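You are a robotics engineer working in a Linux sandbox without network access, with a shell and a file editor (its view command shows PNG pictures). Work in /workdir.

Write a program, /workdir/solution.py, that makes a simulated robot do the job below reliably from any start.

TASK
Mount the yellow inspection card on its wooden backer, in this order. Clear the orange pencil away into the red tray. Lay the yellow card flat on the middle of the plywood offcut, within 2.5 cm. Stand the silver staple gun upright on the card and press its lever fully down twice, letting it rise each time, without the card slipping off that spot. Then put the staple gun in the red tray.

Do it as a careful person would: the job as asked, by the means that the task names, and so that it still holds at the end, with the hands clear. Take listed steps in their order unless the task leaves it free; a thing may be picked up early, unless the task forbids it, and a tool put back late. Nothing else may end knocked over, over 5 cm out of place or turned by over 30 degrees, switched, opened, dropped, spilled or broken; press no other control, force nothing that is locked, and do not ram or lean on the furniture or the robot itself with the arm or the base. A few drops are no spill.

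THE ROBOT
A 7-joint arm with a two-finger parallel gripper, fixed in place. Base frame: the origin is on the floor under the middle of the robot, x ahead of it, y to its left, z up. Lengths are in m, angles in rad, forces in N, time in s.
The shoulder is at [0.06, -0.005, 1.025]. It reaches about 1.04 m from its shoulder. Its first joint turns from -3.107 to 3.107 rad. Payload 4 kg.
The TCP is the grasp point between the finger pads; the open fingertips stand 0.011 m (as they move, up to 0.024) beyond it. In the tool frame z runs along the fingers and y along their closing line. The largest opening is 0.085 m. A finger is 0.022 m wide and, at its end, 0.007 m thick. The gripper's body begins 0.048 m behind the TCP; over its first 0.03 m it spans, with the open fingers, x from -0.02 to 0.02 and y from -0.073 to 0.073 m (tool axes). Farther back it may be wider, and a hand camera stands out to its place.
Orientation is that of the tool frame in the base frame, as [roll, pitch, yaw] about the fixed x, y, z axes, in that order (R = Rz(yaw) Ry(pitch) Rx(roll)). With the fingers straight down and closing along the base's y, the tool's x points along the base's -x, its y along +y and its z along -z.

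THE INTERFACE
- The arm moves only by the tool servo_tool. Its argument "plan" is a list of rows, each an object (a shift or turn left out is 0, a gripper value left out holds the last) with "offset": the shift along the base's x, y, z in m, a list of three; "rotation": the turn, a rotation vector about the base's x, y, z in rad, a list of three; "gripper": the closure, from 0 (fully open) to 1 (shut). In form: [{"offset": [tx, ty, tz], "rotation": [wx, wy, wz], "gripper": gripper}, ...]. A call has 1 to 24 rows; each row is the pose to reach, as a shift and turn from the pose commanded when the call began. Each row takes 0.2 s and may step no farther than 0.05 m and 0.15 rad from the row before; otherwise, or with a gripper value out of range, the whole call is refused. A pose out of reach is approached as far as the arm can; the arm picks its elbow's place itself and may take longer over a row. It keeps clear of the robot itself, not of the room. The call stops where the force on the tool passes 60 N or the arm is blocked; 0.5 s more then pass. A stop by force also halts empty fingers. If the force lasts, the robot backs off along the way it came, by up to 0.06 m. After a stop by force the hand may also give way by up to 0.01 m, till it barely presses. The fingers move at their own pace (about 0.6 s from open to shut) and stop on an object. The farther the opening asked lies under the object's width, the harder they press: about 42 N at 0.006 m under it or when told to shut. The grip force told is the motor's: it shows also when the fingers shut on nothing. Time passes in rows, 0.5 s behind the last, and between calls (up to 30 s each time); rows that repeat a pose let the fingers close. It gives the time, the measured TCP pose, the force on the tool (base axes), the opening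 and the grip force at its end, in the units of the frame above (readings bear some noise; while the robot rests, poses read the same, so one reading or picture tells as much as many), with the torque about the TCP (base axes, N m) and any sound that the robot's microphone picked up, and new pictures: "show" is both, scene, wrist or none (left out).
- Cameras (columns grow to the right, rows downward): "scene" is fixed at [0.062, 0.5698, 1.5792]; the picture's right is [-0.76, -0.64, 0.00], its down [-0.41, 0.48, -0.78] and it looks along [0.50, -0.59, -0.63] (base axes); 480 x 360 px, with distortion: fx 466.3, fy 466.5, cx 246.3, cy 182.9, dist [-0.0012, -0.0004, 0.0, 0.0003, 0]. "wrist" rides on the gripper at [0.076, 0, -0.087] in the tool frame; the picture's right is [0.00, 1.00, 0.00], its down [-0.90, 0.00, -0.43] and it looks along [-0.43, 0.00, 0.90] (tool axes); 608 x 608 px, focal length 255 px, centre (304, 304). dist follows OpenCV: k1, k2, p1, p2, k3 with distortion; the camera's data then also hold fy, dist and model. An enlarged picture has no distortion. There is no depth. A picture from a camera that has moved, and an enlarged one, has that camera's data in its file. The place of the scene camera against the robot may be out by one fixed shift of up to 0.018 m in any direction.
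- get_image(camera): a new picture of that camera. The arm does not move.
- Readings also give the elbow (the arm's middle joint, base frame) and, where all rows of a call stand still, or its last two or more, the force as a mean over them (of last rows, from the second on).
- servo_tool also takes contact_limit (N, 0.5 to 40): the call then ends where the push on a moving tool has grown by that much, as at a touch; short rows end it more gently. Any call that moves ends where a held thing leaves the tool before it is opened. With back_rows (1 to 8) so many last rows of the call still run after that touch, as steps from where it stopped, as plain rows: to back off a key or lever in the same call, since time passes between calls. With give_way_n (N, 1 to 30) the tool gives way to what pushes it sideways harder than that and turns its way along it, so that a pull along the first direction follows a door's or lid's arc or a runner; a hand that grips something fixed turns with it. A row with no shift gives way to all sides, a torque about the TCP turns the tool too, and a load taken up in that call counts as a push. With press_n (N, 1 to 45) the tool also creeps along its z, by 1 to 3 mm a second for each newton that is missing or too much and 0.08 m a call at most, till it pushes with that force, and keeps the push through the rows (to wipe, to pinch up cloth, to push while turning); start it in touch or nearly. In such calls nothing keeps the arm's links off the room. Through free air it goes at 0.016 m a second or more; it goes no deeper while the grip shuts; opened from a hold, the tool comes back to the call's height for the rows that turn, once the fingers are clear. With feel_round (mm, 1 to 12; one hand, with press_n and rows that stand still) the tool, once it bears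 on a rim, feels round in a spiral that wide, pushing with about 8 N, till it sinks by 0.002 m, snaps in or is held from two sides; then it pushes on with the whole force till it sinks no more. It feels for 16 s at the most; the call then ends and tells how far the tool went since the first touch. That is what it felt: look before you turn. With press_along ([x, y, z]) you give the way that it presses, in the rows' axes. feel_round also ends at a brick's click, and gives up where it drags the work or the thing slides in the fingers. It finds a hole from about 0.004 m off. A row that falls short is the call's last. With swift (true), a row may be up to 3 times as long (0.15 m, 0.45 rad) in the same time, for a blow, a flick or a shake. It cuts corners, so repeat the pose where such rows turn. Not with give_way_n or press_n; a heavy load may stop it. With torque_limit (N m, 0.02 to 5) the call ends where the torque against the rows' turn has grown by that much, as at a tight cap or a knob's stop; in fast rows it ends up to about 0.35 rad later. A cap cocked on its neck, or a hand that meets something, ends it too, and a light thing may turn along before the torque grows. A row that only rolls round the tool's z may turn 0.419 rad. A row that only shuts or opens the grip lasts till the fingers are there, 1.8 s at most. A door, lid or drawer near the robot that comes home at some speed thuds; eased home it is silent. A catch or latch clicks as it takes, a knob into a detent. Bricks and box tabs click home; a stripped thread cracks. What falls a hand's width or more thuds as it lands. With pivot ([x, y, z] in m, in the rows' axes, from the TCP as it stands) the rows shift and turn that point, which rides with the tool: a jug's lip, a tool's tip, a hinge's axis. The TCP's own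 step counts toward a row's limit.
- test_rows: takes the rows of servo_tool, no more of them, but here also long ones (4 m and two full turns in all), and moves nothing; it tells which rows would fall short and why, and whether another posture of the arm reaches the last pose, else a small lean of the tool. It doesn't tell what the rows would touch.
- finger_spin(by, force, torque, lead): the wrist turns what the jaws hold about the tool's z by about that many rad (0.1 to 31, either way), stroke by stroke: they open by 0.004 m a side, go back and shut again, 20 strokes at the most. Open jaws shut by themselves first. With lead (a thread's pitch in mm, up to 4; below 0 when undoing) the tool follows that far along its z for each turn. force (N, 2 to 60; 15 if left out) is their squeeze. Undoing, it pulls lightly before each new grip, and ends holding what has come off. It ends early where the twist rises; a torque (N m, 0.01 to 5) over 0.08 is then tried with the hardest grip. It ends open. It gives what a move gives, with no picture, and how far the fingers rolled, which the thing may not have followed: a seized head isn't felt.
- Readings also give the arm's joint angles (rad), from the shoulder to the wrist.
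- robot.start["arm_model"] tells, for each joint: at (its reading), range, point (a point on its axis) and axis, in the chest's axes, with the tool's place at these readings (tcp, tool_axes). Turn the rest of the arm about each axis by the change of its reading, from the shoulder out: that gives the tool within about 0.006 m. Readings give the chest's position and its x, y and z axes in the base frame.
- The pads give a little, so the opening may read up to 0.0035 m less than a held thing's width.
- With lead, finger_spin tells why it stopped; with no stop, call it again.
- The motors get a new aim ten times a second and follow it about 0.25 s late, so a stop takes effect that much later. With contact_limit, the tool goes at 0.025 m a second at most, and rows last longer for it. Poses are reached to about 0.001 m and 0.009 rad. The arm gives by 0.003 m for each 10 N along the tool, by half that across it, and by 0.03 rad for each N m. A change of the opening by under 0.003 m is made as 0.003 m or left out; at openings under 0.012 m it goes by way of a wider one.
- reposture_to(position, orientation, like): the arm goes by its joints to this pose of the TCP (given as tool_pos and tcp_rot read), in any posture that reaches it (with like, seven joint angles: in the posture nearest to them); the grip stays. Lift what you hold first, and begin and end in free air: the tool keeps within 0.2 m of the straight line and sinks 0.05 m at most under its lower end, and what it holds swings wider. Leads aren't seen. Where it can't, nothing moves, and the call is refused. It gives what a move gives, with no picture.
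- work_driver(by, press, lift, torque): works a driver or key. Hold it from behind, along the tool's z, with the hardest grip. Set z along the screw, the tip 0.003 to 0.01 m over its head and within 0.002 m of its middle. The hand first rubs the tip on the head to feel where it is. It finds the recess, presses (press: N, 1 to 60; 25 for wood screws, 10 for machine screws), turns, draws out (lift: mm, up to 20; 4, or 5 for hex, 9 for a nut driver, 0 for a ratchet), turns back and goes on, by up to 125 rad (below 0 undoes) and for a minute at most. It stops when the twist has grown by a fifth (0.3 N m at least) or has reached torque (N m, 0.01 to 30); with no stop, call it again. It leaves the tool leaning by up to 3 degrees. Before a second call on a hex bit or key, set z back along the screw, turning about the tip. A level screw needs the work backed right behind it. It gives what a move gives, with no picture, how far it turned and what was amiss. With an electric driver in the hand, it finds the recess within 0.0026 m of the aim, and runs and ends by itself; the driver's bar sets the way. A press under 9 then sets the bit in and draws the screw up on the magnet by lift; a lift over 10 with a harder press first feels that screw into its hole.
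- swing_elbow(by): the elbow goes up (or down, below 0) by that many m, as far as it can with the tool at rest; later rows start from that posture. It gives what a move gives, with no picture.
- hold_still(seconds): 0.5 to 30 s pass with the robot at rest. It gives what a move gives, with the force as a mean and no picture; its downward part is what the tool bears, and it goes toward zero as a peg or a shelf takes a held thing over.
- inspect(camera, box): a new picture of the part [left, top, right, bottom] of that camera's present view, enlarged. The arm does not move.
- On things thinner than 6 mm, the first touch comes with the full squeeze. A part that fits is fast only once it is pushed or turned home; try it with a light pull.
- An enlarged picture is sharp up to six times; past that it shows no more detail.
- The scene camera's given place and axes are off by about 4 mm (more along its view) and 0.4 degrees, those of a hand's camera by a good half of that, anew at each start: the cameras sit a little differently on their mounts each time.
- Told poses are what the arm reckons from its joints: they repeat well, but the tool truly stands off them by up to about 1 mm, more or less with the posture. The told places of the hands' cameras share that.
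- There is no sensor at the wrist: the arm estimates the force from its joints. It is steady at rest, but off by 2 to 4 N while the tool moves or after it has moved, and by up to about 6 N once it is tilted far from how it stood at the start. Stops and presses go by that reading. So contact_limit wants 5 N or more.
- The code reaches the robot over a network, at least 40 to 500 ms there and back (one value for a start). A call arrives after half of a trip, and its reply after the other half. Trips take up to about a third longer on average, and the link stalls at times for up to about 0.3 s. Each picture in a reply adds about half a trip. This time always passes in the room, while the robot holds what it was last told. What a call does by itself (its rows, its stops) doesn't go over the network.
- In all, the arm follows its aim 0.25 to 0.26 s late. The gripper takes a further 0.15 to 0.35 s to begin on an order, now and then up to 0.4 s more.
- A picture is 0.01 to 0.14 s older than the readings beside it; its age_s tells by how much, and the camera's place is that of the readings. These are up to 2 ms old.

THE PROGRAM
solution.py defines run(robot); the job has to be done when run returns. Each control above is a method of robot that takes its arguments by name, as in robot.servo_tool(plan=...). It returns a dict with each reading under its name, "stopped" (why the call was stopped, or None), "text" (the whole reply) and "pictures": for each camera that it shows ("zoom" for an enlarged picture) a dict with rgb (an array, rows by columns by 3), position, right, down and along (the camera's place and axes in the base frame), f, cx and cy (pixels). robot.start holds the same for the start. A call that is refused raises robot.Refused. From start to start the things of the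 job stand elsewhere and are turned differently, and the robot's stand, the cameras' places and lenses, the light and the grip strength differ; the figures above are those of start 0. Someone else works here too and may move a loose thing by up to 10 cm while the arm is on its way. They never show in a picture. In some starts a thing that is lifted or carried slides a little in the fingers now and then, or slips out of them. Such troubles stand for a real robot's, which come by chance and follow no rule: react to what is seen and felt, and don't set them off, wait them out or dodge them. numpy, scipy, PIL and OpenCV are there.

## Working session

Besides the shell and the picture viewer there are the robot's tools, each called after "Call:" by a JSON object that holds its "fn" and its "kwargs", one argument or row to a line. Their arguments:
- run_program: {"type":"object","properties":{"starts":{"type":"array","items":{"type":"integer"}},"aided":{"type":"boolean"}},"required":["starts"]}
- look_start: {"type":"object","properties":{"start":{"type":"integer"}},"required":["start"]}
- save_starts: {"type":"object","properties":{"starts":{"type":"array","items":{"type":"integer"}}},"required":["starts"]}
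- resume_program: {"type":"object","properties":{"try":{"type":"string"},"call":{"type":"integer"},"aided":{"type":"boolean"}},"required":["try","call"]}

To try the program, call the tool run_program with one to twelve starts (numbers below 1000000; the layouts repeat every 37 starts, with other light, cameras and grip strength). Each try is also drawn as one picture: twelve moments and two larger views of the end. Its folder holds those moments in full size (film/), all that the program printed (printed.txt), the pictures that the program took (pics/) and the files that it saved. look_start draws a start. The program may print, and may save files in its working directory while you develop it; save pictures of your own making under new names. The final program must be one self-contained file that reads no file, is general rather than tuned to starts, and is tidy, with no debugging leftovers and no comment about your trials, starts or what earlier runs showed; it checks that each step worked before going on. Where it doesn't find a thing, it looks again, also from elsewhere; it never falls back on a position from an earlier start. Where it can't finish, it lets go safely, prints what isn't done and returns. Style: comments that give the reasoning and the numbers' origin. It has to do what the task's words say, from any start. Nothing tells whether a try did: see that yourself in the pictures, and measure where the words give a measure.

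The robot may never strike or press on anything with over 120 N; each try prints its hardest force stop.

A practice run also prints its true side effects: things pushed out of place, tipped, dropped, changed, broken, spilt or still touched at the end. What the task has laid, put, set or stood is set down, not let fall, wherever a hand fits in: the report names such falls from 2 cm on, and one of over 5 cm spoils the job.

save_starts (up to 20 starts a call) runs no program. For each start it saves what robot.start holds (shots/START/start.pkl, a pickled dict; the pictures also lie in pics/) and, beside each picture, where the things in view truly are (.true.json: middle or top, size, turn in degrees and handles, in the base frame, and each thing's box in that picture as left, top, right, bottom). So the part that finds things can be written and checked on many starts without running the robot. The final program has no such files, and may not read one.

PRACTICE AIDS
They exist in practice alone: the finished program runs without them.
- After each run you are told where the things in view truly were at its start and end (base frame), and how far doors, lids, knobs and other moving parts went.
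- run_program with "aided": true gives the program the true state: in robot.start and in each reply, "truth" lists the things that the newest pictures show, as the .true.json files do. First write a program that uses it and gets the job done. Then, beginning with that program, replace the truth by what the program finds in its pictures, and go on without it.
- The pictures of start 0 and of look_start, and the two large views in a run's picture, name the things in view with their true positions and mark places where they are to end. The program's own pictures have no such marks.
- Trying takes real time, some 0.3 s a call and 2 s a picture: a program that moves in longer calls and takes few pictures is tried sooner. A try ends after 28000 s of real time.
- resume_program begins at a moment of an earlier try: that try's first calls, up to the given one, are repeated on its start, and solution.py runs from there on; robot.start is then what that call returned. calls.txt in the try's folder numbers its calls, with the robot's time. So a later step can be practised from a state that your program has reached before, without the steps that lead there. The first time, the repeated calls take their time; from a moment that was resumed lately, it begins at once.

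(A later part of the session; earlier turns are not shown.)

```bash
cd /workdir; cat src/c_room.py
```

```text
# ------------------------------------------------------------------ keeping clear

class Room:
    """What is known of the workplace, and how near points come to it."""

    def __init__(self):
        self.top = None       # the height of the bench top
        self.edge = None      # a Place on its front edge, heading out over the floor
        self.end = None       # the free end of that edge, as a coordinate across it
        self.things = {}      # name: Place
        self.clutter = None   # (corner, cell size, distances) for everything else

    def inside_edge(self, points):
        """How far points lie behind the bench's front edge."""
        return -self.edge.to_local(points)[..., 0]

    def inside(self, name, points):
        """How far points lie inside a thing's outline, seen from above."""
        offsets = abs(self.things[name].to_local(points)[..., :2])
        return (np.divide(SIZES[name][:2], 2) - offsets).min(-1)

    def over(self, name, points):
        """Whether all these points lie over a thing."""
        return name in self.things and bool((self.inside(name, points) > 0).all())

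    def blocks(self, skip):
        """Obstacles as (Place, lower corner, upper corner) in the Place's axes.

        skip names what is left out: things, "bench" or "tray's inside".
        """
        blocks = []
        if self.edge is not None:
            def furniture(out_from, out_to, from_end, up_from, up_to):
                span = sorted([self.end - np.sign(self.end) * from_end, -np.sign(self.end) * 2.0])
                blocks.append((self.edge._replace(z=self.top), (out_from, span[0], up_from),
                               (out_to, span[1], up_to)))
            # The bench's measured build, counted from its front edge, free end and top.
            # Wall and cupboard have 15 mm added, as the elbow strays from its planned place.
            if "bench" not in skip:
                furniture(-0.60, 0.000, 0.00, -0.9, 0.000)
            furniture(-0.10, 0.022, 0.00, -0.9, -0.033)   # drawer fronts
            furniture(-0.10, 0.058, 0.00, -0.9, -0.090)   # their handles
            furniture(-0.90, -0.560, 0.215, -0.9, 1.50)   # the wall behind it
            furniture(-0.60, -0.185, 0.375, 0.50, 1.50)   # the cupboard on that wall
        elif self.top is not None:
            blocks.append((Place(0, 0, self.top, 0), (0.2, -2, -0.9), (2, 2, 0)))
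        for name, place in self.things.items():
            if name in skip:
                continue
            if name == "gun":
                blocks += [(place, (u0, -half, 0), (u1, half, h)) for u0, u1, half, h in GUN_BLOCKS]
            elif name == "tray" and "tray's inside" in skip:
                (a, b, h), (c, d, _) = np.multiply([TRAY, TRAY_FLOOR], [0.5, 0.5, 1])
                blocks += [(place, (-a, -b, 0), (-c, b, h)), (place, (c, -b, 0), (a, b, h)),
                           (place, (-a, -b, 0), (a, -d, h)), (place, (-a, d, 0), (a, b, h))]
            else:
                a, b, h = SIZES[name]
                blocks.append((place, (-a / 2, -b / 2, 0), (a / 2, b / 2, h)))
        return blocks

    def gauge(self, skip=()):
        """A function that gives the distance from points to the nearest obstacle."""
        blocks = self.blocks(skip)
        middles = np.array([at.to_base(np.add(low, high) / 2) for at, low, high in blocks])
        halves = np.array([np.subtract(high, low) / 2 for _, low, high in blocks])
        cos, sin = np.array([heading(at.yaw)[:2] for at, _, _ in blocks]).T

        def distance(points):
            x, y, z = (points[..., i, None] - middles[:, i] for i in range(3))
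            a = np.abs(x * cos + y * sin) - halves[:, 0]
            b = np.abs(y * cos - x * sin) - halves[:, 1]
            c = np.abs(z) - halves[:, 2]
            outside = np.sqrt(np.maximum(a, 0) ** 2 + np.maximum(b, 0) ** 2 + np.maximum(c, 0) ** 2)
            nearest = (outside + np.minimum(np.maximum(np.maximum(a, b), c), 0)).min(-1)
            if self.clutter is not None:
                corner, cell, field = self.clutter
                cells = np.moveaxis((points - corner) / cell, -1, 0)
                clutter = ndimage.map_coordinates(field, cells, order=1, cval=1)
                nearest = np.minimum(nearest, clutter)
            return nearest
        return distance


Rating = namedtuple("Rating", "cost gap")
LEAST_GAP = -0.012    # the outlines of hand and clutter err on the large side by up to this much


class Planner:
    """Rates tool paths for clearance and reach, and searches for good ones.

    A cost of 1 weighs as much as a metre's detour. Costs only put the options in
    order; whether an option may be used at all hangs on its least gap.
    """

    COMFORT = 0.025   # a gap that swallows the errors of sight, arm and corner cutting

    def __init__(self, arm, room):
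        self.arm, self.room = arm, room
        self.random = np.random.default_rng(0)
        self.bumps = []   # poses in which the hand met something that the Room does not have

    def rate_samples(self, p, R, balls, gauge):
        """The Rating of closely spaced poses; a path out of reach has a gap of -1."""
        arm = self.arm
        q, elbow, wrist = arm.postures(p, R)
        hand = p[:, None] + balls[:, :3] @ R.transpose(0, 2, 1)
        links = elbow[:, None] + np.linspace(0, 0.8, 5)[:, None] * (wrist - elbow)[:, None]
        gaps = np.hstack([gauge(hand) - balls[:, 3], gauge(links) - 0.05]).min(1)
        # The robot's own column: 0.12 m round the shoulder's axis stays free.
        column = np.hypot(*np.moveaxis(hand[..., :2] - arm.shoulder[:2], -1, 0)) - balls[:, 3]
        gaps = np.minimum(gaps, column.min(1) - 0.12)
        q[:, 4:] = np.unwrap(q[:, 4:], axis=0)
        beyond = np.maximum(arm.low - q, q - arm.high).max()
        tight = np.maximum(1 - gaps / self.COMFORT, 0) ** 2
        cost = 2 * tight.max() + tight.mean() + 5 * max(beyond + 0.1, 0)
        for bump in self.bumps:    # shunned within a hand's radius and 0.45 rad (a trace of 2.8)
            alike = (R * bump.R).sum((1, 2)) > 2.8
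            cost += 2 * np.any(alike & (np.linalg.norm(p - bump.p, axis=1) < 0.045))
        return Rating(cost + 10, -1.0) if beyond > 0 else Rating(cost, gaps.min())

    def rate(self, poses, balls, gauge):
        """The Rating of the straight moves through these poses."""
        legs = [(poses[0].p[None], poses[0].R[None])]
        legs += [between(a, b, 0.015, 0.15) for a, b in zip(poses, poses[1:])]
        return self.rate_samples(*(np.concatenate(part) for part in zip(*legs)), balls, gauge)

    def effort(self, pose):
        """A small cost for the joint travel to a pose, to choose among equals."""
        return 0.05 * np.abs(self.arm.posture(pose) - self.arm.joints).max()

    def route(self, goal, opening, load=None, skip=()):
        """The poses of the best path found from here to goal; None if it is not free.

        The path has three free corners, each a position and the share of the turn
        done by then. They start from a few plain shapes and are then shaken at
        random, keeping what helps. load is the points of a held thing in the
        tool's axes: it is kept low and over the bench, in case it slips out.
        """
        start, room = self.arm.pose, self.room
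        gauge = room.gauge(skip)
        balls = hand_balls(opening)
        if load is not None:
            balls = np.vstack([balls, np.c_[load, np.zeros(len(load))]])
        turned = self.turning(start, goal, keep_level=load is not None)
        # A free path keeps 3 mm off everything, unless one of its ends is tighter still.
        least = min(0.006, *(self.rate([end], balls, gauge).gap for end in (start, goal))) - 0.003

        def samples(corners):
            """Positions and axes every 0.02 m or 0.135 rad after the start; the path's length."""
            knots = np.vstack([[*start.p, 0], corners, [*goal.p, 1]])
            steps = np.diff(knots, axis=0)
            lengths = np.linalg.norm(steps[:, :3], axis=1)
            counts = np.maximum(lengths / 0.02, np.abs(steps[:, 3]) * turned.angle / 0.135)
            marks = np.concatenate([i + np.linspace(0, 1, int(n) + 2)[1:]
                                    for i, n in enumerate(counts)])
            path = np.column_stack([np.interp(marks, range(len(knots)), k) for k in knots.T])
            return path[:, :3], turned(path[:, 3]), lengths.sum() + 0.1 * np.abs(steps[:, 3]).sum()

        def rated(corners):
            p, R, length = samples(corners)
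            cost, gap = self.rate_samples(p, R, balls, gauge)
            if load is not None:
                held = p[:, None] + load @ R.transpose(0, 2, 1)
                cost += 4 * (held[..., 2].min(1) - room.top).mean()
                cost += 10 * np.maximum(0.03 - room.inside_edge(held.mean(1)), 0).mean()
            return Rating(cost + length, gap), corners

        def finished(rating, corners):
            poses = [Pose(p, R) for p, R in zip(*samples(corners)[:2])]
            return poses if rating.gap > max(least, LEAST_GAP) else None

        shares = np.array([0.25, 0.5, 0.75])
        line = start.p + shares[:, None] * (goal.p - start.p)
        best = rated(np.c_[line, shares])
        if best[0].gap >= self.COMFORT and load is None:
            return finished(*best)
        shapes = [best]
        ends = np.array([start.p, (start.p + goal.p) / 2, goal.p])
        for rise in (0.0, 0.03, 0.07, 0.12, 0.18):
            for inward in (0.0, 0.1, 0.25):     # the air near the robot is the emptiest
                corners = ends + inward * (self.arm.shoulder - ends) * [[0.3], [1], [0.3]]
                corners[:, 2] = ends[:, 2].max() + rise
                shapes.append(rated(np.c_[corners, [0, 0.5, 1]]))
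        shapes.sort(key=lambda shape: shape[0].cost)
        for rating, corners in shapes[:4]:
            for spread in np.geomspace(0.08, 0.01, 120):
                shake = self.random.normal(size=(3, 4)) * [1, 1, 0.6, 4] * spread
                shaken = corners + shake * (self.random.random((3, 1)) < 0.6)
                shaken[:, 3] = np.clip(shaken[:, 3], 0, 1)
                rating, corners = min((rating, corners), rated(shaken), key=lambda r: r[0].cost)
            best = min(best, (rating, corners), key=lambda r: r[0].cost)
            if best[0].gap > 0.6 * self.COMFORT:
                break
        return finished(*best)

    def turning(self, start, goal, keep_level):
        """The tool's axes as a function of the share of the turn from start to goal.

        The last joint cannot pass its end, so the turn may have to go the long way
        round: about the vertical if something is held, else about the tool's z.
        """
        rotation = Rotation.from_matrix(goal.R @ start.R.T).as_rotvec()
        p, R = between(start, goal, 0.02, 0.1)
        wrist = np.unwrap(np.r_[self.arm.joints[6], self.arm.postures(p, R)[0][:, 6]])
        extra = 2 * np.pi * np.round(wrist[-1] / (2 * np.pi))
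        if keep_level:
            rotation, extra = rotation - extra * UP, 0.0

        def turned(shares):
            t = np.asarray(shares)[:, None]
            return (Rotation.from_rotvec(t * rotation).as_matrix() @ start.R
                    @ Rotation.from_rotvec(t * extra * UP).as_matrix())
        turned.angle = np.linalg.norm(rotation + extra * start.R[:, 2])
        return turned
```

```bash
cd /workdir; cat src/d_eyes.py
```

```text
# ------------------------------------------------------------------ seeing

CAMERA = np.array([0.076, 0.0, -0.087])    # the wrist camera's place in the tool's axes

# The left half of the open hand in the wrist picture, with 6 pixels to spare.
# However far the jaws shut, they stay under row 325.
OPEN_HAND = np.array([(0, 462), (38, 424), (78, 424), (122, 414), (144, 390), (184, 341),
                      (213, 339), (221, 378), (200, 440), (204, 492), (230, 481), (304, 481),
                      (304, 608), (0, 608)])
ABOVE_HAND = 325


def slab(length, width, heights, radius=0.0):
    """The corners of a level slab whose upright edges may be rounded."""
    return np.array([np.sign(heading(a)) * [length / 2 - radius, width / 2 - radius, 0]
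                     + radius * heading(a) + h * UP
                     for a in np.radians(np.arange(15, 360, 30)) for h in heights])


LEVER_TOP = np.array([[u, side, h] for u, h in (LEVER_FRONT, LEVER_REAR)
                      for side in (-0.0157, 0.0157)])

# What is looked for of each thing: the corners of a convex body of one colour.
BODIES = {
    "tray": np.vstack([slab(*TRAY[:2], (TRAY[2],), 0.018), slab(0.251, 0.165, (0.0,), 0.012)]),
    "plywood": slab(*PLYWOOD[:2], (PLYWOOD[2],)),
    "card": slab(*CARD[:2], (CARD[2],)),
    "pencil": slab(0.154, PENCIL[1], (0.002, PENCIL[2] - 0.001)),
    "gun": np.vstack([LEVER_TOP, LEVER_TOP - [0.002, 0, 0.008]])}


def ramp(values, zero, one):
    return np.clip((values - zero) / (one - zero), 0, 1)


def grown(mask, pixels):
    return cv2.dilate(mask.astype(np.uint8), np.ones((2 * pixels + 1,) * 2, np.uint8)) > 0


def wood_tones(tones):
    """The bench's tones: the commonest brown, where deeper ones count more than the floor's."""
    warm, yellow, _ = tones.T
    brown = (abs(warm - yellow) < 0.25) * np.exp(4 * np.minimum(warm + yellow, 1.3))
    steps = np.arange(0.2, 0.8, 0.02)
    counts = np.histogram2d(warm, yellow, (steps, steps), weights=brown)[0]
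    counts = ndimage.gaussian_filter(counts, 1.5)
    peak = steps[list(np.unravel_index(counts.argmax(), counts.shape))] + 0.01
    weights = np.exp(-(((tones[:, :2] - peak) / 0.08) ** 2).sum(1)) + 1e-12
    return (weights @ tones / weights.sum()).astype(np.float32)


class View:
    """One wrist picture: where points appear in it, and how much each pixel is like each thing."""

    def __init__(self, picture, held=None):
        self.position = np.array(picture["position"])
        self.axes = np.array([picture[axis] for axis in ("right", "down", "along")])
        self.f, self.centre = picture["f"], np.array([picture["cx"], picture["cy"]]) - 0.5
        # The logit undoes the camera's tone curve. Light and colour cast then only add
        # to the tones, so they drop out against the bench's own tones.
        self.rgb = rgb = cv2.GaussianBlur(picture["rgb"].astype(np.float32), (0, 0), 0.7)
        red, green, blue = np.moveaxis(np.log((rgb + 4) / (320 - rgb)), -1, 0)
        tones = np.dstack([red - green, green - blue, green])
        warm, yellow, light = np.moveaxis(tones - wood_tones(tones[::4, ::4].reshape(-1, 3)), -1, 0)
        # Measured (warm, yellow): card (-0.12, 0.45), lever (0.15, 0.47), pencil (0.75, 0.2),
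        # tray (0.9, -0.2), floor (-0.2, -0.25). Each limit lies midway between two of these.
        amber, orange = warm - 0.2 * (yellow - 0.45), yellow - 0.15 * warm
        self.like = like = {
            "card": (ramp(yellow - 0.3 * warm, 0.12, 0.28) * ramp(yellow, 0.0, 0.1)
                     * ramp(amber, 0.07, -0.01)),
            "gun": (ramp(yellow, 0.12, 0.26) * ramp(amber, -0.01, 0.07)
                    * ramp(yellow - warm, -0.2, -0.05)),
            "tray": ramp(warm, 0.3, 0.55) * ramp(warm - yellow, 0.55, 0.8),
            "wood": ramp(abs(yellow), 0.26, 0.16) * ramp(abs(yellow - warm), 0.3, 0.2),
            "warm": np.clip(warm + yellow, -0.6, 0.0)}
        # The pencil is told from the tray by the tray's own tone, which is -0.33 as a
        # rule and -0.2 at most. Where red meets yellow or brown, the blur leaves a thin
        # orange line, which is wiped out.
        orange -= min(np.median(np.r_[orange[like["tray"] > 0.5], np.full(2000, -0.33)]), -0.2)
        like["pencil"] = cv2.morphologyEx(
            ramp(warm, 0.25, 0.45) * ramp(orange, 0.13, 0.29) * ramp(warm - yellow, 0.1, 0.25),
            cv2.MORPH_OPEN, np.ones((3, 3)))
        # The plywood has the bench's colour, but is about 0.3 lighter. NaN means hidden.
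        like["plywood"] = np.where(grown(like["wood"] < 0.3, 1), np.nan, light / 0.3)
        # The lever's blurred rim has the card's tone.
        like["card"][grown(cv2.blur(like["gun"], (5, 5)) > 0.7, 4)] = np.nan
        # Tools are grey or dark red and darker than the bench; their bits are thin lines.
        self.dark = (yellow < -0.22) & (light < -0.1) & (like["tray"] < 0.3)
        contrast = np.abs(rgb - cv2.medianBlur(picture["rgb"], 11)).max(-1)
        self.lines = contrast > 0.13 * (rgb.max(-1) + 40)

        self.hidden = np.zeros(green.shape, np.uint8)
        if held is None:
            cv2.fillPoly(self.hidden, [OPEN_HAND, OPEN_HAND * [-1, 1] + [green.shape[1], 0]], 1)
        else:
            self.hidden[ABOVE_HAND:] = 1
            self.hidden |= grown(self.silhouette(held), 6)
        for image in like.values():
            image[self.hidden > 0] = np.nan

    def depth(self, points):
        return np.maximum((points - self.position) @ self.axes[2], 0.01)

    def project(self, points):
        across = (points - self.position) @ self.axes[:2].T
        return self.centre + self.f * across / self.depth(points)[..., None]

    def silhouette(self, points):
        """The pixels covered by the convex body with these corners."""
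        hull = cv2.convexHull(np.round(self.project(points)).astype(np.int32))
        return cv2.fillConvexPoly(np.zeros(self.rgb.shape[:2], np.uint8), hull, 1) > 0

    @staticmethod
    def sample(image, pixels):
        """The image at a table of pixel positions; NaN outside it."""
        return cv2.remap(image, pixels.astype(np.float32), None, cv2.INTER_LINEAR,
                         borderValue=(np.nan,) * 3)

    def above(self, name, points):
        """The likeness to a thing at a table of points."""
        return self.sample(self.like[name], self.project(points))

    def edges(self, name, place, reach):
        """Look for the thing's border within reach of where it would be.

        Returns 100 points of the border in the thing's axes, the border's normals in the
        picture, the pixels found (NaN for none) and which of the points are in sight.
        """
        body = BODIES[name]
        corners = self.project(place.to_base(body))
        ring = cv2.convexHull(corners.astype(np.float32), returnPoints=False)[:, 0]
        ring = np.append(ring, ring[0])
        marks = np.cumsum(np.r_[0, np.linalg.norm(np.diff(body[ring], axis=0), axis=1)])
        at = (np.arange(100) + 0.5) / 100 * marks[-1]
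        points = np.column_stack([np.interp(at, marks, column) for column in body[ring].T])
        sides = np.diff(corners[ring], axis=0)[np.searchsorted(marks, at) - 1]
        normals = sides[:, ::-1] * [1, -1] / (np.linalg.norm(sides, axis=1)[:, None] + 1e-9)
        pixels = self.project(place.to_base(points))
        span = int(np.clip(reach * self.f / self.depth(place.to_base(body)).mean(), 3, 40))
        steps = np.arange(-span - 1.5, span + 2, 0.5)
        across = pixels[:, None] + steps[:, None] * normals[:, None]
        profile, colours = self.sample(self.like[name], across), self.sample(self.rgb, across)
        drop, steps = profile[:, :-6] - profile[:, 6:], steps[3:-3]
        in_sight = np.isfinite(drop[:, abs(steps) <= 1]).all(1)
        drop = np.maximum(np.nan_to_num(drop), 0)
        best = np.argmax(drop * (1 - 0.4 * (steps / span) ** 2), axis=1)
        # The likeness tells which edge it is; the plain colours tell exactly where.
        change = np.nan_to_num(((colours[:, 1:-5] - colours[:, 5:-1]) ** 2).sum(-1))
        weight = change * (abs(steps - steps[best, None]) <= 2.5) + 1e-9
        found = pixels + normals * ((weight @ steps) / weight.sum(1))[:, None]
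        found[drop[np.arange(100), best] < 0.3] = np.nan
        return points, normals, found, in_sight


# share: the part of the border in sight that the picture confirms; count: how many
# points of it that is; doubt: by how much the place could be off, given those points.
Fit = namedtuple("Fit", "place share count doubt")


def fit_border(name, views, place, reaches, z_doubt):
    """Move a thing till its border lies on the pictures' edges, looking ever more narrowly.

    This is least squares on x, y, z and yaw, held loosely to the first guess, in which
    points count less the farther they miss.
    """
    start = np.array(place)
    slack = np.array([0.03, 0.03, z_doubt, 0.3])
    for reach in reaches:
        seen = [(view, *view.edges(name, place, reach)) for view in views]

        def misses(values):
            at = Place(*values)
            return np.concatenate([((view.project(at.to_base(points)) - found) * normals).sum(1)
                                   for view, points, normals, found, _ in seen])
        values = np.array(place)
        for scale in reach * np.array([600, 400, 300, 200]) + 0.5:
            miss = misses(values)
            slopes = np.nan_to_num([(misses(values + 1e-4 * unit) - miss) / 1e-4
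                                    for unit in np.eye(4)]).T
            weights = np.nan_to_num(1 / (1 + (miss / scale) ** 2) ** 2)
            # Neighbouring points err alike, so ten of them count as one measurement.
            firmness = 0.1 * slopes.T @ (weights[:, None] * slopes) + np.diag(slack ** -2)
            pull = 0.1 * slopes.T @ (weights * np.nan_to_num(miss)) + (values - start) / slack ** 2
            values = values - np.linalg.solve(firmness, pull)
        place = Place(*values)
    points, in_sight = (np.concatenate([item[i] for item in seen]) for i in (1, 4))
    # The short ends alone fix the place lengthwise, so their few points count for more.
    size = np.ptp(BODIES[name], axis=0)[:2]
    at_end = np.argmax(abs(points[:, :2] - BODIES[name][:, :2].mean(0)) / size, axis=1) == 0
    worth = in_sight * np.where(at_end, np.sqrt(size[0] / size[1]), 1)
    leeway = np.repeat([1 + 0.0008 * view.f / view.depth(place.to_base(BODIES[name])).mean()
                        for view in views], 100)
    count = worth @ np.nan_to_num(1 / (1 + (misses(values) / leeway) ** 2))
    doubt = np.sqrt(np.diag(np.linalg.inv(firmness)) @ [1, 1, 0, 0.05 ** 2])
    return Fit(place, count / (worth.sum() + 5), count, doubt)


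def level_table(xs, ys):
    return grid(xs, ys, [0.0]).reshape(len(xs), len(ys), 3)


def plane(middle, reach, cell):
    """A square table of level points round a point."""
    steps = cell * np.arange(-(reach // cell), reach // cell + 1)
    return middle + level_table(steps, steps)


def guesses(name, views, middle, reach, count):
    """The likeliest Places for a thing within reach of the point middle.

    The pictures are redrawn as seen from above. For every place and turn, the edges
    that face the right way are summed along the four sides of the thing's outline.
    """
    cell, body = 0.005, BODIES[name]
    half = np.ptp(body, axis=0)[:2] / 2
    top = body[body[:, 2] >= np.median(body[:, 2]), 2].mean()
    points = plane(middle, reach + half[1], cell)
    slopes = np.array([np.gradient(view.above(name, points + top * UP)) for view in views])
    seen = np.isfinite(slopes).all(1).sum(0)
    slopes = np.nan_to_num(slopes)
    window = plane(np.zeros(3), np.hypot(*half) + 3 * cell, cell)
    yaws = np.radians(np.arange(0, 180, 5))
    scores = np.zeros((len(yaws), *seen.shape), np.float32)
    for score, yaw in zip(scores, yaws):
        for quarter in range(4):
            side = Place(0, 0, 0, yaw + quarter * np.pi / 2)
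            out, along, _ = np.moveaxis(side.to_local(window), -1, 0)
            half_out, half_along = np.roll(half, quarter)
            line = np.exp(-((out - half_out) / 0.006) ** 2) * (abs(along) < half_along)
            cos, sin = heading(side.yaw)[:2].astype(np.float32)
            drop = ramp(-cos * slopes[:, 0] - sin * slopes[:, 1], 0.15, 0.45).sum(0) / (seen + 0.5)
            score += cv2.filter2D(drop.astype(np.float32), -1, line)
    turns, best = yaws[np.argmax(scores, 0)], np.max(scores, 0)
    for _ in range(count):
        peak = np.unravel_index(best.argmax(), best.shape)
        yield Place(*points[peak], turns[peak])
        best[np.linalg.norm(points - points[peak], axis=-1) < 0.025] = -np.inf


def bench_height(views, middle):
    """The level at which the pictures agree best on where the card is."""
    levels = middle[2] + np.arange(-0.40, 0.10, 0.01)
    agreement = []
    for level in levels:
        points = plane(np.r_[middle[:2], level], 1.1, 0.01)
        cards = np.nan_to_num([view.above("card", points) for view in views])
        agreement.append((cards.sum(0) ** 2 - (cards ** 2).sum(0)).sum() / (cards.sum() + 1))
    return levels[np.argmax(agreement)]


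def warmth(views, points):
    """How warm the colour is at a table of points: the floor is greyer than the bench."""
    seen = np.array([view.above("warm", points) for view in views])
    return np.ma.masked_invalid(seen).mean(0)


def rough_edge(views, card, shoulder):
    """The longest edge of the bench within 0.25 m of the card, and its end by the robot."""
    best = -np.inf, None
    out, along = np.arange(-0.08, 0.29, 0.01), np.arange(-0.5, 0.5, 0.025)
    for yaw in np.radians(np.arange(0, 360, 2)):
        table = warmth(views, card._replace(yaw=yaw).to_base(level_table(out, along)))
        drop = (table[:-2] - table[2:]).filled(0).sum(1)
        drop = np.convolve(drop, [1, 2, 1], "same")
        if drop.max() > best[0]:
            best = drop.max(), card._replace(yaw=yaw).shifted(out[1 + drop.argmax()])
    edge = best[1]
    along = np.sign(edge.to_local(shoulder)[1]) * np.arange(0.1, 0.9, 0.01)
    table = warmth(views, edge.to_base(level_table(np.arange(-0.5, -0.02, 0.01), along)))
    drop = (table[:, :-4] - table[:, 4:]).filled(0).sum(0)
    return edge, along[2 + np.convolve(drop, [1, 2, 1], "same").argmax()]


def exact_edge(views, edge, reach):
    """The line where the wood first ends, seen from the bench; None if there is none.

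    The drawer under the top is of the same wood and stands out farther, but a dark
    line parts the two.
    """
    out, along = np.arange(-reach - 0.005, reach + 0.005, 0.001), np.arange(-0.4, 0.4, 0.002)
    table = edge.to_base(level_table(out, along))
    marks = []
    for view in views:
        pixels = view.project(table)
        colour = np.log(view.sample(view.rgb, pixels) + 10).reshape(len(out), -1, 10, 3).mean(2)
        wood = view.sample(view.like["wood"], pixels).reshape(len(out), -1, 10).mean(2)
        change = np.linalg.norm(colour[4:] - colour[:-4], axis=-1)
        highest = ndimage.maximum_filter1d(np.nan_to_num(change), 5, axis=0)
        for i, first in enumerate(((change > 0.1) & (change >= highest)).argmax(0)):
            in_sight = np.isfinite(wood[:first + 5, i]).all()
            if first > 2 and in_sight and (wood[:first - 1, i] > 0.5).all():
                marks.append((out[first + 2], along[10 * i + 5]))
    if len(marks) < 6:
        return None
    offset, along = np.transpose(marks)
    lines = grid(out, np.arange(-1, 1, 0.02) * reach / 0.5)
    votes = np.exp(-((offset - lines[:, :1] - lines[:, 1:] * along) / 0.002) ** 2).sum(1)
    shift, slope = lines[(votes * (1 - 0.1 * abs(lines[:, 1]) * 0.5 / reach)).argmax()]
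    return edge.shifted(shift, turn=-slope) if votes.max() > max(5, 0.3 * len(marks)) else None


class Clutter:
    """Whatever else stands on the bench, as the cubes that no picture shows to be empty.

    A cube is empty once the bench or one of the job's things was seen through it. It
    counts as filled if it hid the bench in two pictures and was never seen to be empty.
    """

    CELL = 0.01

    def __init__(self, room, shoulder):
        self.room = room
        self.base = room.top    # the cubes stay put when the bench's height is corrected
        steps = np.arange(-1.0, 1.2, self.CELL)
        ground = grid(steps, steps, [0.0]) + [*shoulder[:2], room.top]
        ground = ground[self.on_bench(ground) & (np.linalg.norm(ground - shoulder, axis=1) < 1.1)]
        # Under 3 cm, print and shadows would pass for things.
        heights = np.arange(0.03, 0.305, self.CELL)
        self.cubes = (ground[:, None] + heights[:, None] * UP).reshape(-1, 3)
        self.votes = np.zeros(len(self.cubes))

    def on_bench(self, points):
        room = self.room
        out, across, _ = room.edge.to_local(points).T
        return (out < -0.015) & (out > -0.55) & (across / room.end < 1 - 0.025 / abs(room.end))

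    def carve(self, *views):
        for view in views:
            self.see_through(view)
        self.room.clutter = self.distances()

    def see_through(self, view):
        """Drop the cubes that a picture shows to be empty; vote for those that hide the bench."""
        things = self.room.things

        def shape(name, points, margin):
            if name not in things:
                return np.zeros_like(view.dark)
            return grown(view.silhouette(things[name].to_base(points)), margin)
        pixels = view.project(self.cubes)
        inside = np.flatnonzero(((pixels > 0) & (pixels < len(view.dark) - 1)).all(1))
        cubes, (column, row) = self.cubes[inside], np.round(pixels[inside]).astype(int).T
        radius = np.minimum(0.7 * self.CELL * view.f / view.depth(cubes), 7)

        def covers(mask):
            return ndimage.distance_transform_edt(~mask)[row, column] < radius
        # The gun is as grey as any tool. It tells nothing, except that the air
        # above it is empty if its lever shows in full.
        hand = view.hidden > 0
        gun, lever = shape("gun", GUN_POINTS, 3), shape("gun", BODIES["gun"], 0)
        in_full = (view.like["gun"][lever] > 0.5).sum() > 0.8 * lever.sum()
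        unknown = covers(hand) | covers(gun) & ~(in_full & (cubes[:, 2] > self.room.top + 0.16))
        printed = np.any([shape(name, BODIES[name], 4)
                          for name in ("card", "pencil", "plywood")], axis=0)
        red = (view.like["tray"] > 0.3) & ~shape("tray", BODIES["tray"], 4) & ~printed
        dark = covers((view.dark | red) & ~hand & ~gun)
        lines = covers(view.lines & ~hand & ~gun & ~printed)
        self.votes[inside] += np.maximum(dark, 0.5 * lines)
        keep = np.ones(len(self.cubes), bool)
        keep[inside[~(dark | lines | unknown)]] = False
        # Shadows cling to the job's own things, and other things keep a finger's width off them.
        for name, margin in (("gun", [0.02, 0.025, 0.06]), ("tray", 0.015)):
            if name in things:
                reach = np.array(SIZES[name]) * [0.5, 0.5, 1] + margin
                keep &= (abs(things[name].to_local(self.cubes)) > reach).any(1)
        self.cubes, self.votes = self.cubes[keep], self.votes[keep]

    def distances(self):
        """A corner, the cell size and a table of distances to the filled cubes."""
        cubes = self.cubes[self.votes >= 2]
        if not len(cubes):
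            return None
        corner = np.r_[cubes[:, :2].min(0) - 0.12, self.base - 0.02]
        cells = np.round((cubes - corner) / self.CELL).astype(int)
        filled = np.zeros(cells.max(0) + 12, bool)
        filled[tuple(cells.T)] = True
        # A real thing stands on the bench, on more than a label's or a seam's few cubes.
        # The lowest cubes are in layer 5, and what is under them counts as filled too.
        labels, count = ndimage.label(filled, np.ones((3, 3, 3)))
        filled &= (np.bincount(labels[..., 5].ravel(), minlength=count + 1) >= 25)[labels]
        filled[..., :5] = filled[..., 5:6]
        if not filled.any():
            return None
        return corner, self.CELL, ndimage.distance_transform_edt(~filled, self.CELL)


class Eyes:
    """Keeps the Room up to date from the wrist camera's pictures."""

    def __init__(self, robot, room, shoulder):
        self.robot, self.room, self.shoulder = robot, room, shoulder
        self.clutter = None
        self.top_doubt = 0.015    # by how much the bench's height may be off

    def snap(self, held=None):
        """Take a picture; held is the points of a thing in the hand."""
        return View(self.robot.get_image(camera="wrist")["pictures"]["wrist"], held)

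    def level_under(self, name, point):
        """The height of what a thing at this point would rest on."""
        room = self.room
        if name not in ("tray", "plywood"):
            if room.over("tray", point):
                return room.top + TRAY_FLOOR[2]
            if room.over("plywood", point):
                return room.top + PLYWOOD[2] + CARD[2] * (name == "gun")
        return room.top

    def best_fit(self, name, views, starts):
        """Fit the thing from each of these places, and prefer the one where it was."""
        known = self.room.things.get(name)
        if name == "gun":    # the same lever with the nose at its other end
            starts = starts + [start.shifted(LEVER_FRONT[0] + LEVER_REAR[0], turn=np.pi)
                               for start in starts]
        rated = []
        for start in starts:
            place = fit_border(name, views, start, (0.025, 0.012, 0.006), 0.015).place
            # The apparent size gives the height to 7 mm; what is well above that lies on something.
            level = self.level_under(name, place.point)
            resting = place.z < level + 0.011
            z = level if resting else place.z
            fit = fit_border(name, views, place._replace(z=z), (0.008, 0.004), 0.004)
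            place, score = fit.place._replace(z=z), fit.count * fit.share * (1 if resting else 0.7)
            if known is not None:
                if name != "gun":    # the others look the same either way round
                    place = place._replace(yaw=known.yaw + wrapped(place.yaw - known.yaw, np.pi))
                score *= 1.3 if place.matches(known) else 1
            rated.append((score, fit._replace(place=place)))
        return max(rated)[1]

    def search(self, views):
        """Find everything anew in pictures of the whole bench. Returns what was not found.

        The search covers the 1.1 m square ahead of the robot, which is about its reach.
        A thing counts as found if well over half of its border in sight is confirmed.
        """
        room = self.room
        ahead = self.shoulder[:2] + [0.5, 0]
        if room.edge is None:
            middle = np.r_[ahead, bench_height(views, self.shoulder)]
            fits = [fit_border("card", views, start, (0.02, 0.012, 0.006), 0.015)
                    for start in guesses("card", views, middle, 0.55, 3)]
            card = max(fits, key=lambda fit: fit.count)
            if card.share < 0.5:
                return ["card"]
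            room.top = card.place.z
            edge, room.end = rough_edge(views, card.place, self.shoulder)
            room.edge = exact_edge(views, edge, 0.03)
            if room.edge is None:
                return ["bench's edge"]
        missing = []
        for name in BODIES:
            # Halfway up the plywood will do for things on it as for things beside it.
            middle = np.r_[ahead, room.top + PLYWOOD[2] / 2 * (name not in ("tray", "plywood"))]
            fit = self.best_fit(name, views, list(guesses(name, views, middle, 0.55, 4)))
            if fit.share > 0.55 and fit.doubt < 0.004:
                room.things[name] = fit.place
            else:
                missing.append(name)
        self.clutter = Clutter(room, self.shoulder)
        self.clutter.carve(*views)
        return missing

    def look(self, *names, held=None):
        """Take a picture, and return those of the named things that it shows.

        People move things by up to 0.1 m, so each is sought within 0.15 m of its known
        place. The other things are only corrected where they have plainly moved.
        """
        room, views = self.room, [self.snap(held)]
        found = set()
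        for name in [name for name in BODIES if name in room.things]:
            known = room.things[name]
            fit = self.best_fit(name, views, [known, *guesses(name, views, known.point, 0.15, 3)])
            if name in names and fit.share > 0.6 and fit.doubt < 0.005:
                room.things[name] = fit.place
                found.add(name)
            elif fit.share > 0.8 and fit.count > 70 and flat_distance(fit.place, known) > 0.025:
                room.things[name] = fit.place
        if "card" in found and room.inside_edge(room.things["card"].point) < 0.15:
            # Card and edge in one picture: the camera's error drops out of their distance.
            room.edge = exact_edge(views, room.edge, 0.012) or room.edge
        if held is None:
            self.clutter.carve(*views)
        return found

    def felt(self, name, point):
        """A thing was felt to rest at this point, which corrects the bench's height."""
        room = self.room
        error = point[2] + 0.001 - self.level_under(name, point)    # the arm gives by 1 mm
        if abs(error) > self.top_doubt:
            return
        self.top_doubt = 0.005
        room.top += error
        room.edge = room.edge.shifted(up=error)
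        for other, place in room.things.items():
            room.things[other] = place.shifted(up=error)
```

```bash
cd /workdir; sed -n 1,430p src/e_job.py
```

```text
# ------------------------------------------------------------------ the job

Option = namedtuple("Option", "cost gap poses extra", defaults=[None])

# A thing in the hand: where it was taken, with which pose and opening, and its
# points in the tool's axes.
Held = namedtuple("Held", "name place grip opening load")

# A grip on the card: its Place turned to head away from the held side, half its size
# that way, how far the fingertips reach in, the tool's pose and the card's points in it.
Pinch = namedtuple("Pinch", "facing half depth grip load")

# Something to do: the part of the job that it serves, the things that it hangs on,
# the action, and how often it may be tried.
Step = namedtuple("Step", "part things action tries")

PARTS = ["putting the pencil in the tray", "laying the card on the plywood",
         "standing the staple gun on the card", "pressing its lever twice",
         "putting the staple gun in the tray"]


class Setback(Exception):
    """One attempt went wrong; the step looks again and starts over."""


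class NoRoom(Setback):
    """No safe plan was found; nothing has moved."""


# What the jaws may read when shut on each thing: 14, 3 and 33 to 42 mm, with room to spare.
GRIP_WIDTHS = {"pencil": (0.006, 0.02), "card": (0.0015, 0.006), "gun": (0.02, 0.05)}


def ranked(options, what, least_gap=LEAST_GAP):
    """The usable options, the cheapest first."""
    usable = [option for option in options if option.gap > least_gap]
    if not usable:
        raise NoRoom(f"no room to {what}")
    return sorted(usable, key=lambda option: option.cost)


def carried(pose, old, new):
    """The tool pose that has a thing at new, if this pose holds it at old."""
    return Pose(new.to_base(old.to_local(pose.p)), about(UP, new.yaw - old.yaw) @ pose.R)


def taken_along(place, old, new):
    """Where a thing is, seen from above, that went with the tool from pose old to pose new."""
    turn = Rotation.from_matrix(new.R @ old.R.T).as_rotvec()[2]
    x, y, _ = new.p + about(UP, turn) @ (place.point - old.p)
    return Place(x, y, place.z, place.yaw + turn)


def in_hand(pose, points):
    return (points - pose.p) @ pose.R


def with_load(opening, load):
    return np.vstack([hand_balls(opening), np.c_[load, np.zeros(len(load))]])


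class Job:
    """The steps of the job. A plan_... method lists ways to do a step and moves nothing."""

    def __init__(self, robot):
        self.arm = Arm(robot)
        self.room = Room()
        self.planner = Planner(self.arm, self.room)
        self.eyes = Eyes(robot, self.room, self.arm.shoulder)
        self.things = self.room.things    # all but the one in the hand
        self.held = None
        self.located = None, set()        # the last close look: the arm's pose and what it showed
        self.cramped = 0                  # how often in a row no plan had room
        self.presses = 0
        self.part = 0                     # which of the PARTS is being worked on

    # -------------------------------------------------------------- moving and looking

    def go(self, poses, step=0.025):
        if not self.arm.follow(poses, step):
            self.planner.bumps.append(self.arm.pose)
            raise Setback("the arm was stopped")

    def creep(self, poses, step=0.005):
        """Go where nothing should be in the way, but stop at the first touch."""
        for pose in poses:
            if self.arm.feel(pose, step):
                self.planner.bumps.append(self.arm.pose)
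                raise Setback("the hand met something")

    def reach(self, options, skip=()):
        """Go to the first pose of the best option that a free route leads to."""
        arm = self.arm
        load = self.held.load if self.held else None
        blocked = []
        for option in options:
            goal = option.poses[0]
            if np.linalg.norm(goal.p - arm.pose.p) < 0.001 and arm.pose.angle_to(goal) < 0.01:
                return option
            posture = arm.posture(goal)
            if len(blocked) < 5 and all(np.abs(posture - q).max() > 0.4 for q in blocked):
                poses = self.planner.route(goal, arm.opening, load, skip)
                if poses:
                    leg = 4 if self.held else len(poses)    # the hold is checked every 8 cm
                    for first in range(0, len(poses), leg):
                        self.go(poses[first:first + leg])
                        self.check_hold()
                    return option
                blocked.append(posture)
        raise NoRoom("no free way")

    def travel(self, goal, skip=()):
        self.reach([Option(0, 0, [goal])], skip)

    def open_jaws(self):
        """Open jaws hide the least of the picture."""
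        if not self.held and self.arm.opening < OPEN - 0.003:
            self.arm.grip(OPEN)

    def look(self, *names):
        """Those of these things that are seen from here."""
        self.open_jaws()
        return self.eyes.look(*names, held=self.load_points() if self.held else None)

    def hover_over(self, name, plan):
        """Go to the first pose of an option of plan(place), and see that the thing is there."""
        for _ in range(4):
            before = self.things[name]
            self.reach(plan(before))
            if not self.look(name):
                self.locate(name)
            elif before.matches(self.things[name]):
                return self.reach(plan(self.things[name]))
        raise Setback(f"the {name} does not stay put")

    def viewpoints(self, target, rays):
        """Free poses that put the camera at one of target + rays, the earlier the better.

        The fingers point about at the target, which then shows well above them.
        """
        balls, gauge = hand_balls(OPEN), self.room.gauge()
        outward = self.arm.bearing(target)
        options = []
        for rank, ray in enumerate(rays):
            tip = np.cross(UP, ray)
            aim = about(tip / (np.linalg.norm(tip) + 1e-9), np.arctan2(np.linalg.norm(tip), ray[2]))
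            for side in np.arange(12) * np.pi / 6:
                R = aim @ about(UP, outward + side) @ downward(0, -0.1)
                pose = Pose(target + ray - R @ CAMERA, R)
                cost, gap = self.planner.rate([pose], balls, gauge)
                cost += 2 * self.planner.effort(pose) + 0.08 * rank
                options.append(Option(cost, gap, [pose]))
        return ranked(options, "look", self.planner.COMFORT / 2)    # a look is not worth a risk

    def locate(self, name, *others):
        """Look at a thing from close above, and search for it if it is not there.

        The other things are measured too, as far as that picture shows them.
        """
        for _ in range(3):
            if self.located[0] is self.arm.pose and name in self.located[1]:
                return
            before = self.things[name]
            # From here it fills a third of the picture's width, and the fingers clear it.
            distance = {"tray": 0.40, "gun": 0.36}.get(name, 0.30)
            inward = -heading(self.arm.bearing(before.point))
            rays = [scale * distance * (np.cos(slant) * UP + np.sin(slant) * inward)
                    for slant in (0.0, 0.3, 0.6) for scale in (1, 0.85, 1.2)]
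            self.reach(self.viewpoints(before.point, rays))
            found = self.look(name, *others)
            if name not in found:
                self.survey()
            elif flat_distance(before, self.things[name]) < 0.05:
                self.located = self.arm.pose, found
                return
        raise GiveUp(f"the {name} cannot be found")

    def look_round(self, name):
        """Pictures from new sides show more of the air round a thing to be empty."""
        target = self.things[name].point + 0.1 * UP
        for azimuth in self.planner.random.uniform(0, 2 * np.pi) + np.arange(5) * 0.4 * np.pi:
            rays = [distance * (np.cos(slant) * UP + np.sin(slant) * heading(azimuth))
                    for slant in (0.6, 0.35) for distance in (0.35, 0.42, 0.28)]
            with suppress(NoRoom):
                self.reach(self.viewpoints(target, rays))
                self.look()

    def survey(self):
        """Search the whole bench for all the things and for whatever else stands on it.

        The first pictures are taken as high and as near the robot as the hand starts,
        which is safe before anything is known.
        """
        arm, room = self.arm, self.room
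        self.open_jaws()
        for azimuths, lean in (((-0.6, 0.0, 0.6), -0.5), ((-0.9, -0.3, 0.3, 0.9), -0.65)):
            views = []
            for azimuth in sorted(azimuths, reverse=bool(arm.pose.p[1] > 0)):
                pose = Pose(arm.shoulder + 0.37 * heading(azimuth) + 0.25 * UP,
                            downward(azimuth, lean))
                if room.edge is None:
                    arm.reposture(pose)
                else:
                    self.travel(pose)
                views.append(self.eyes.snap())
            missing = self.eyes.search(views)
            if not missing:
                break
        if room.edge is None or len(self.things) < len(SIZES):
            raise GiveUp(f"the {' and the '.join(missing)} cannot be found")
        # Pictures from the front and from high above show how far the other things reach.
        # The camera's places count from the bench's front edge, free end and top.
        inward = -np.sign(room.end)
        target = room.edge.to_base([-0.25, room.end + 0.43 * inward, 0.05])
        for out, along, height in ((0.03, 0.36, 0.36), (0.0, 0.47, 0.48), (-0.08, 0.32, 0.48),
                                   (-0.34, 0.28, 0.48)):
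            cameras = room.edge.to_base([[out, room.end + (along - nearer) * inward, height - lower]
                                         for nearer, lower in grid([0, 0.04, 0.08], [0, 0.04])])
            with suppress(NoRoom):
                self.reach(self.viewpoints(target, cameras - target))
                self.look()

    # -------------------------------------------------------------- holding things

    def take(self, name, points):
        """Shut the jaws on a thing that has these points."""
        arm = self.arm
        arm.grip(0.0)
        if not GRIP_WIDTHS[name][0] < arm.opening < GRIP_WIDTHS[name][1]:
            raise Setback(f"the jaws shut to {arm.opening * 1000:.0f} mm, which is not the {name}")
        place = self.things.pop(name)
        load = in_hand(arm.pose, place.to_base(points))
        self.held = Held(name, place, arm.pose, arm.opening, load)

    def load_points(self):
        return self.arm.pose.p + self.held.load @ self.arm.pose.R.T

    def holding(self):
        return self.held is not None and self.arm.opening > GRIP_WIDTHS[self.held.name][0]

    def check_hold(self):
        """Whatever was taken has to be in the fingers still, the gun by its frame.

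        The jaws read over 33 mm on the gun's frame, and about 32 mm on its lever.
        """
        held = self.held
        if held and not self.holding():
            raise Setback(f"the {held.name} slipped out of the fingers")
        if held and held.name == "gun" and self.arm.opening < min(held.opening - 0.0005, 0.0328):
            raise Setback("the gun slid down in the fingers")

    def let_go(self, opening):
        """Open the jaws; what they held is now expected under them."""
        if self.held:
            name, place, grip = self.held[:3]
            place = taken_along(place, grip, self.arm.pose)
            self.things[name] = place._replace(z=self.eyes.level_under(name, place.point))
            self.held = None
        self.arm.grip(opening)

    def carry(self, plan, target):
        """Take the load to the first pose of an option of plan(), and look at the target again."""
        for _ in range(3):
            before = self.things[target]
            self.check_hold()
            self.reach(plan())
            self.look(target)
            if before.matches(self.things[target]):
                break
        return self.reach(plan())

    def put_back(self):
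        """Return what is held to where it was taken, or else set it down right here."""
        arm, held = self.arm, self.held
        sag = 0.05 if held.name == "gun" else 0.0    # it hangs this much lower by its lever
        self.held = held._replace(opening=arm.opening, load=held.load - sag * UP @ arm.pose.R)
        with suppress(Setback):
            self.go([arm.pose.raised(sag)], 0.01)
            self.travel(held.grip.raised(sag + 0.025), ("tray's inside",))
        arm.servo([[0, 0, 0]])
        if self.holding():
            lowest = self.load_points()[:, 2].min() + sag
            arm.feel(arm.pose.raised(self.room.top - lowest - 0.01), 0.003)

    def back_off(self):
        """After a setback: set down what is held, let go, and draw the fingers clear."""
        arm = self.arm
        arm.servo([[0, 0, 0]])
        if self.holding():
            self.put_back()
        self.let_go(min(OPEN, arm.opening + 0.03))
        if self.room.edge is not None and arm.pose.p[2] < self.room.top + 0.19:
            here, back = arm.pose, arm.pose.moved(-0.05 * arm.pose.R[:, 2])
            balls = hand_balls(arm.opening)
            gauge = self.room.gauge(("bench", "card", "tray's inside"))
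            ways = [[here, back, back.raised(0.05)], [here, here.raised(0.1)], [here, back]]
            rating, way = min(((self.planner.rate(way, balls, gauge), way) for way in ways),
                              key=lambda rated: rated[0].cost)
            if rating.gap > min(LEAST_GAP, self.planner.rate([here], balls, gauge).gap - 0.004):
                arm.follow(way, 0.015)

    def plan_set_down(self, level, load, rise):
        """Poses above and at a spot. A load that must tilt to get there touches sooner."""
        down = self.arm.reaching(level)
        sooner = (load @ level.R[2]).min() - (load @ down.R[2]).min()
        return [self.arm.reaching(down.raised(sooner + rise)), down.raised(sooner)], sooner

    def set_down(self, pose):
        """Lower what is held till it is felt to rest.

        It may have slid down in the fingers, or turn in them when one end touches.
        """
        self.creep([pose.raised(0.02)])
        if not self.arm.feel(pose.raised(-0.03)):
            raise Setback("nothing was felt underneath")
        self.check_hold()

    # -------------------------------------------------------------- the pencil

    def in_tray(self, name):
        """Whether the thing rests on the tray's floor, both ends inside its rim."""
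        place, half = self.things[name], SIZES[name][0] / 2
        ends = place.to_base([[-half, 0, 0], [half, 0, 0]])
        return self.room.over("tray", ends) and place.z < self.room.top + 0.01

    def plan_pencil_grip(self, pencil):
        """Across the pencil, near its middle. The hand leans if the tray is far away."""
        gauge = self.room.gauge(("pencil", "plywood", "card", "bench"))
        options = []
        for lean, turn in grid([0, 0.3, 0.55], [0, np.pi]):
            for way in (1, -1) if lean else (1,):
                R = about(heading(pencil.yaw + np.pi / 2), way * lean) @ downward(pencil.yaw + turn)
                grip = Pose(pencil.point - lowest_tip(R, 0.045), R)
                poses = [self.arm.reaching(grip.raised(0.11)), grip]
                cost, gap = self.planner.rate(poses, hand_balls(0.045), gauge)
                with suppress(NoRoom):
                    cost += self.plan_pencil_drop(grip, pencil)[0].cost
                    options.append(Option(cost + self.planner.effort(poses[0]) + lean, gap, poses))
        return ranked(options, "move the pencil")

    def plan_pencil_drop(self, grip, pencil):
        """Along one long wall of the tray, which leaves the middle to the gun."""
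        tray = self.things["tray"]
        gauge = self.room.gauge(("pencil", "bench", "tray's inside"))
        load = in_hand(grip, pencil.to_base(outline(PENCIL)))
        options = []
        # The tray's floor leaves the pencil 16 mm at either end, the hand 38 mm to either side.
        spots = grid([0, -0.008, 0.008], [-0.038, 0.038, -0.03, 0.03], [0, np.pi])
        for along, across, turn in spots:
            spot = tray.shifted(along, across, TRAY_FLOOR[2], turn)
            poses, sooner = self.plan_set_down(carried(grip, pencil, spot), load, TRAY[2] + 0.025)
            cost, gap = self.planner.rate(poses, with_load(0.022, load), gauge)
            nearer = flat_distance(tray, self.arm.shoulder) - flat_distance(spot, self.arm.shoulder)
            cost += self.planner.effort(poses[1]) + 10 * (0.04 - abs(across)) + 50 * sooner
            cost += 12 * nearer    # the side nearer the robot is kept for the gun
            options.append(Option(cost, gap, poses))
        return ranked(options, "put the pencil in the tray")

    def move_pencil(self):
        """Pick the pencil up and lay it in the tray."""
        arm = self.arm
        hover, grip = self.hover_over("pencil", self.plan_pencil_grip).poses
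        # The fingertips find what the pencil lies on, then leave room for the
        # 2.5 mm that they stretch while shutting.
        arm.follow([hover], opening=0.045)
        self.creep([grip.raised(0.025)])
        if not arm.feel(grip.raised(-0.025)):
            raise Setback("nothing was felt under the pencil")
        ground = arm.pose.p + lowest_tip(grip.R, 0.045)
        self.things["pencil"] = self.things["pencil"]._replace(z=ground[2] + 0.001)
        arm.servo([0.0035 * UP])
        self.take("pencil", outline(PENCIL))
        self.eyes.felt("pencil", ground)
        pencil, grip = self.held.place, self.held.grip
        self.go([grip.raised(0.025)], 0.01)
        hover, down = self.carry(lambda: self.plan_pencil_drop(grip, pencil), "tray").poses
        self.set_down(down)
        arm.servo([0.001 * UP])
        self.let_go(0.022)
        self.go([hover])

    # -------------------------------------------------------------- the card

    EDGE_MARGIN = 0.017     # the card's middle stays this far behind the edge, so it can't tip
    LEAST_SUPPORT = 0.012   # half a finger's width; the fingertips press this far from any border
    PRESS_POINTS = grid([0, -0.03, 0.03, -0.058, 0.058], [0, -0.015, 0.015, -0.038, 0.038],
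                        [CARD[2]])

    def card_offset(self):
        return flat_distance(self.things["card"], self.things["plywood"])

    def backing(self, points):
        return self.room.inside("plywood", points)

    def card_on_plywood(self):
        """Whether enough of the card lies or leans on the plywood to be drawn over it."""
        points = self.things["card"].to_base(self.PRESS_POINTS)
        return self.backing(points).max() > self.LEAST_SUPPORT

    def plan_card_grip(self, card):
        """Level fingers round the middle of a side that stands out over the bench's edge.

        The arm only reaches there with the hand at a slant to the edge.
        """
        room = self.room
        gauge = room.gauge(("card", "bench"))
        border = card.to_base(outline(CARD))
        options = []
        for quarter in range(4):
            facing, half = card.shifted(turn=quarter * np.pi / 2), CARD[quarter % 2] / 2
            middle = facing.to_base([-half, 0, CARD[2] / 2])
            for slant in np.radians([0, 15, 30, 38, 45, 52, 58, -15, -30, -38, -45, -52, -58]):
                direction = room.edge.yaw + np.pi + slant
                skew = abs(wrapped(direction - facing.yaw))
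                if skew > np.radians(60):
                    continue
                # The 22 mm wide tips stop 5 mm short of the bench, and the card stays
                # out of the knuckles, which are 48 mm back and 25 mm to either side.
                free = -room.inside_edge(middle) - 0.005 - 0.011 * abs(np.sin(slant))
                depth = min(free / np.cos(slant), 0.025, 0.048 - 0.025 * np.tan(skew))
                if depth < 0.01:
                    continue
                ahead = heading(direction)
                for roll in (-1, 1):
                    # 2 mm high: better to lift the card than to bend it over the edge.
                    grip = Pose(middle + (depth - fingertip(0)) * ahead + 0.002 * UP,
                                sideways(direction, roll))
                    before = grip.moved(-0.035 * ahead + 0.035 * heading(room.edge.yaw))
                    poses = [before.raised(0.05), before, grip.moved(-0.035 * ahead), grip]
                    cost, gap = self.planner.rate(poses, hand_balls(0.03, fingers=False), gauge)
```

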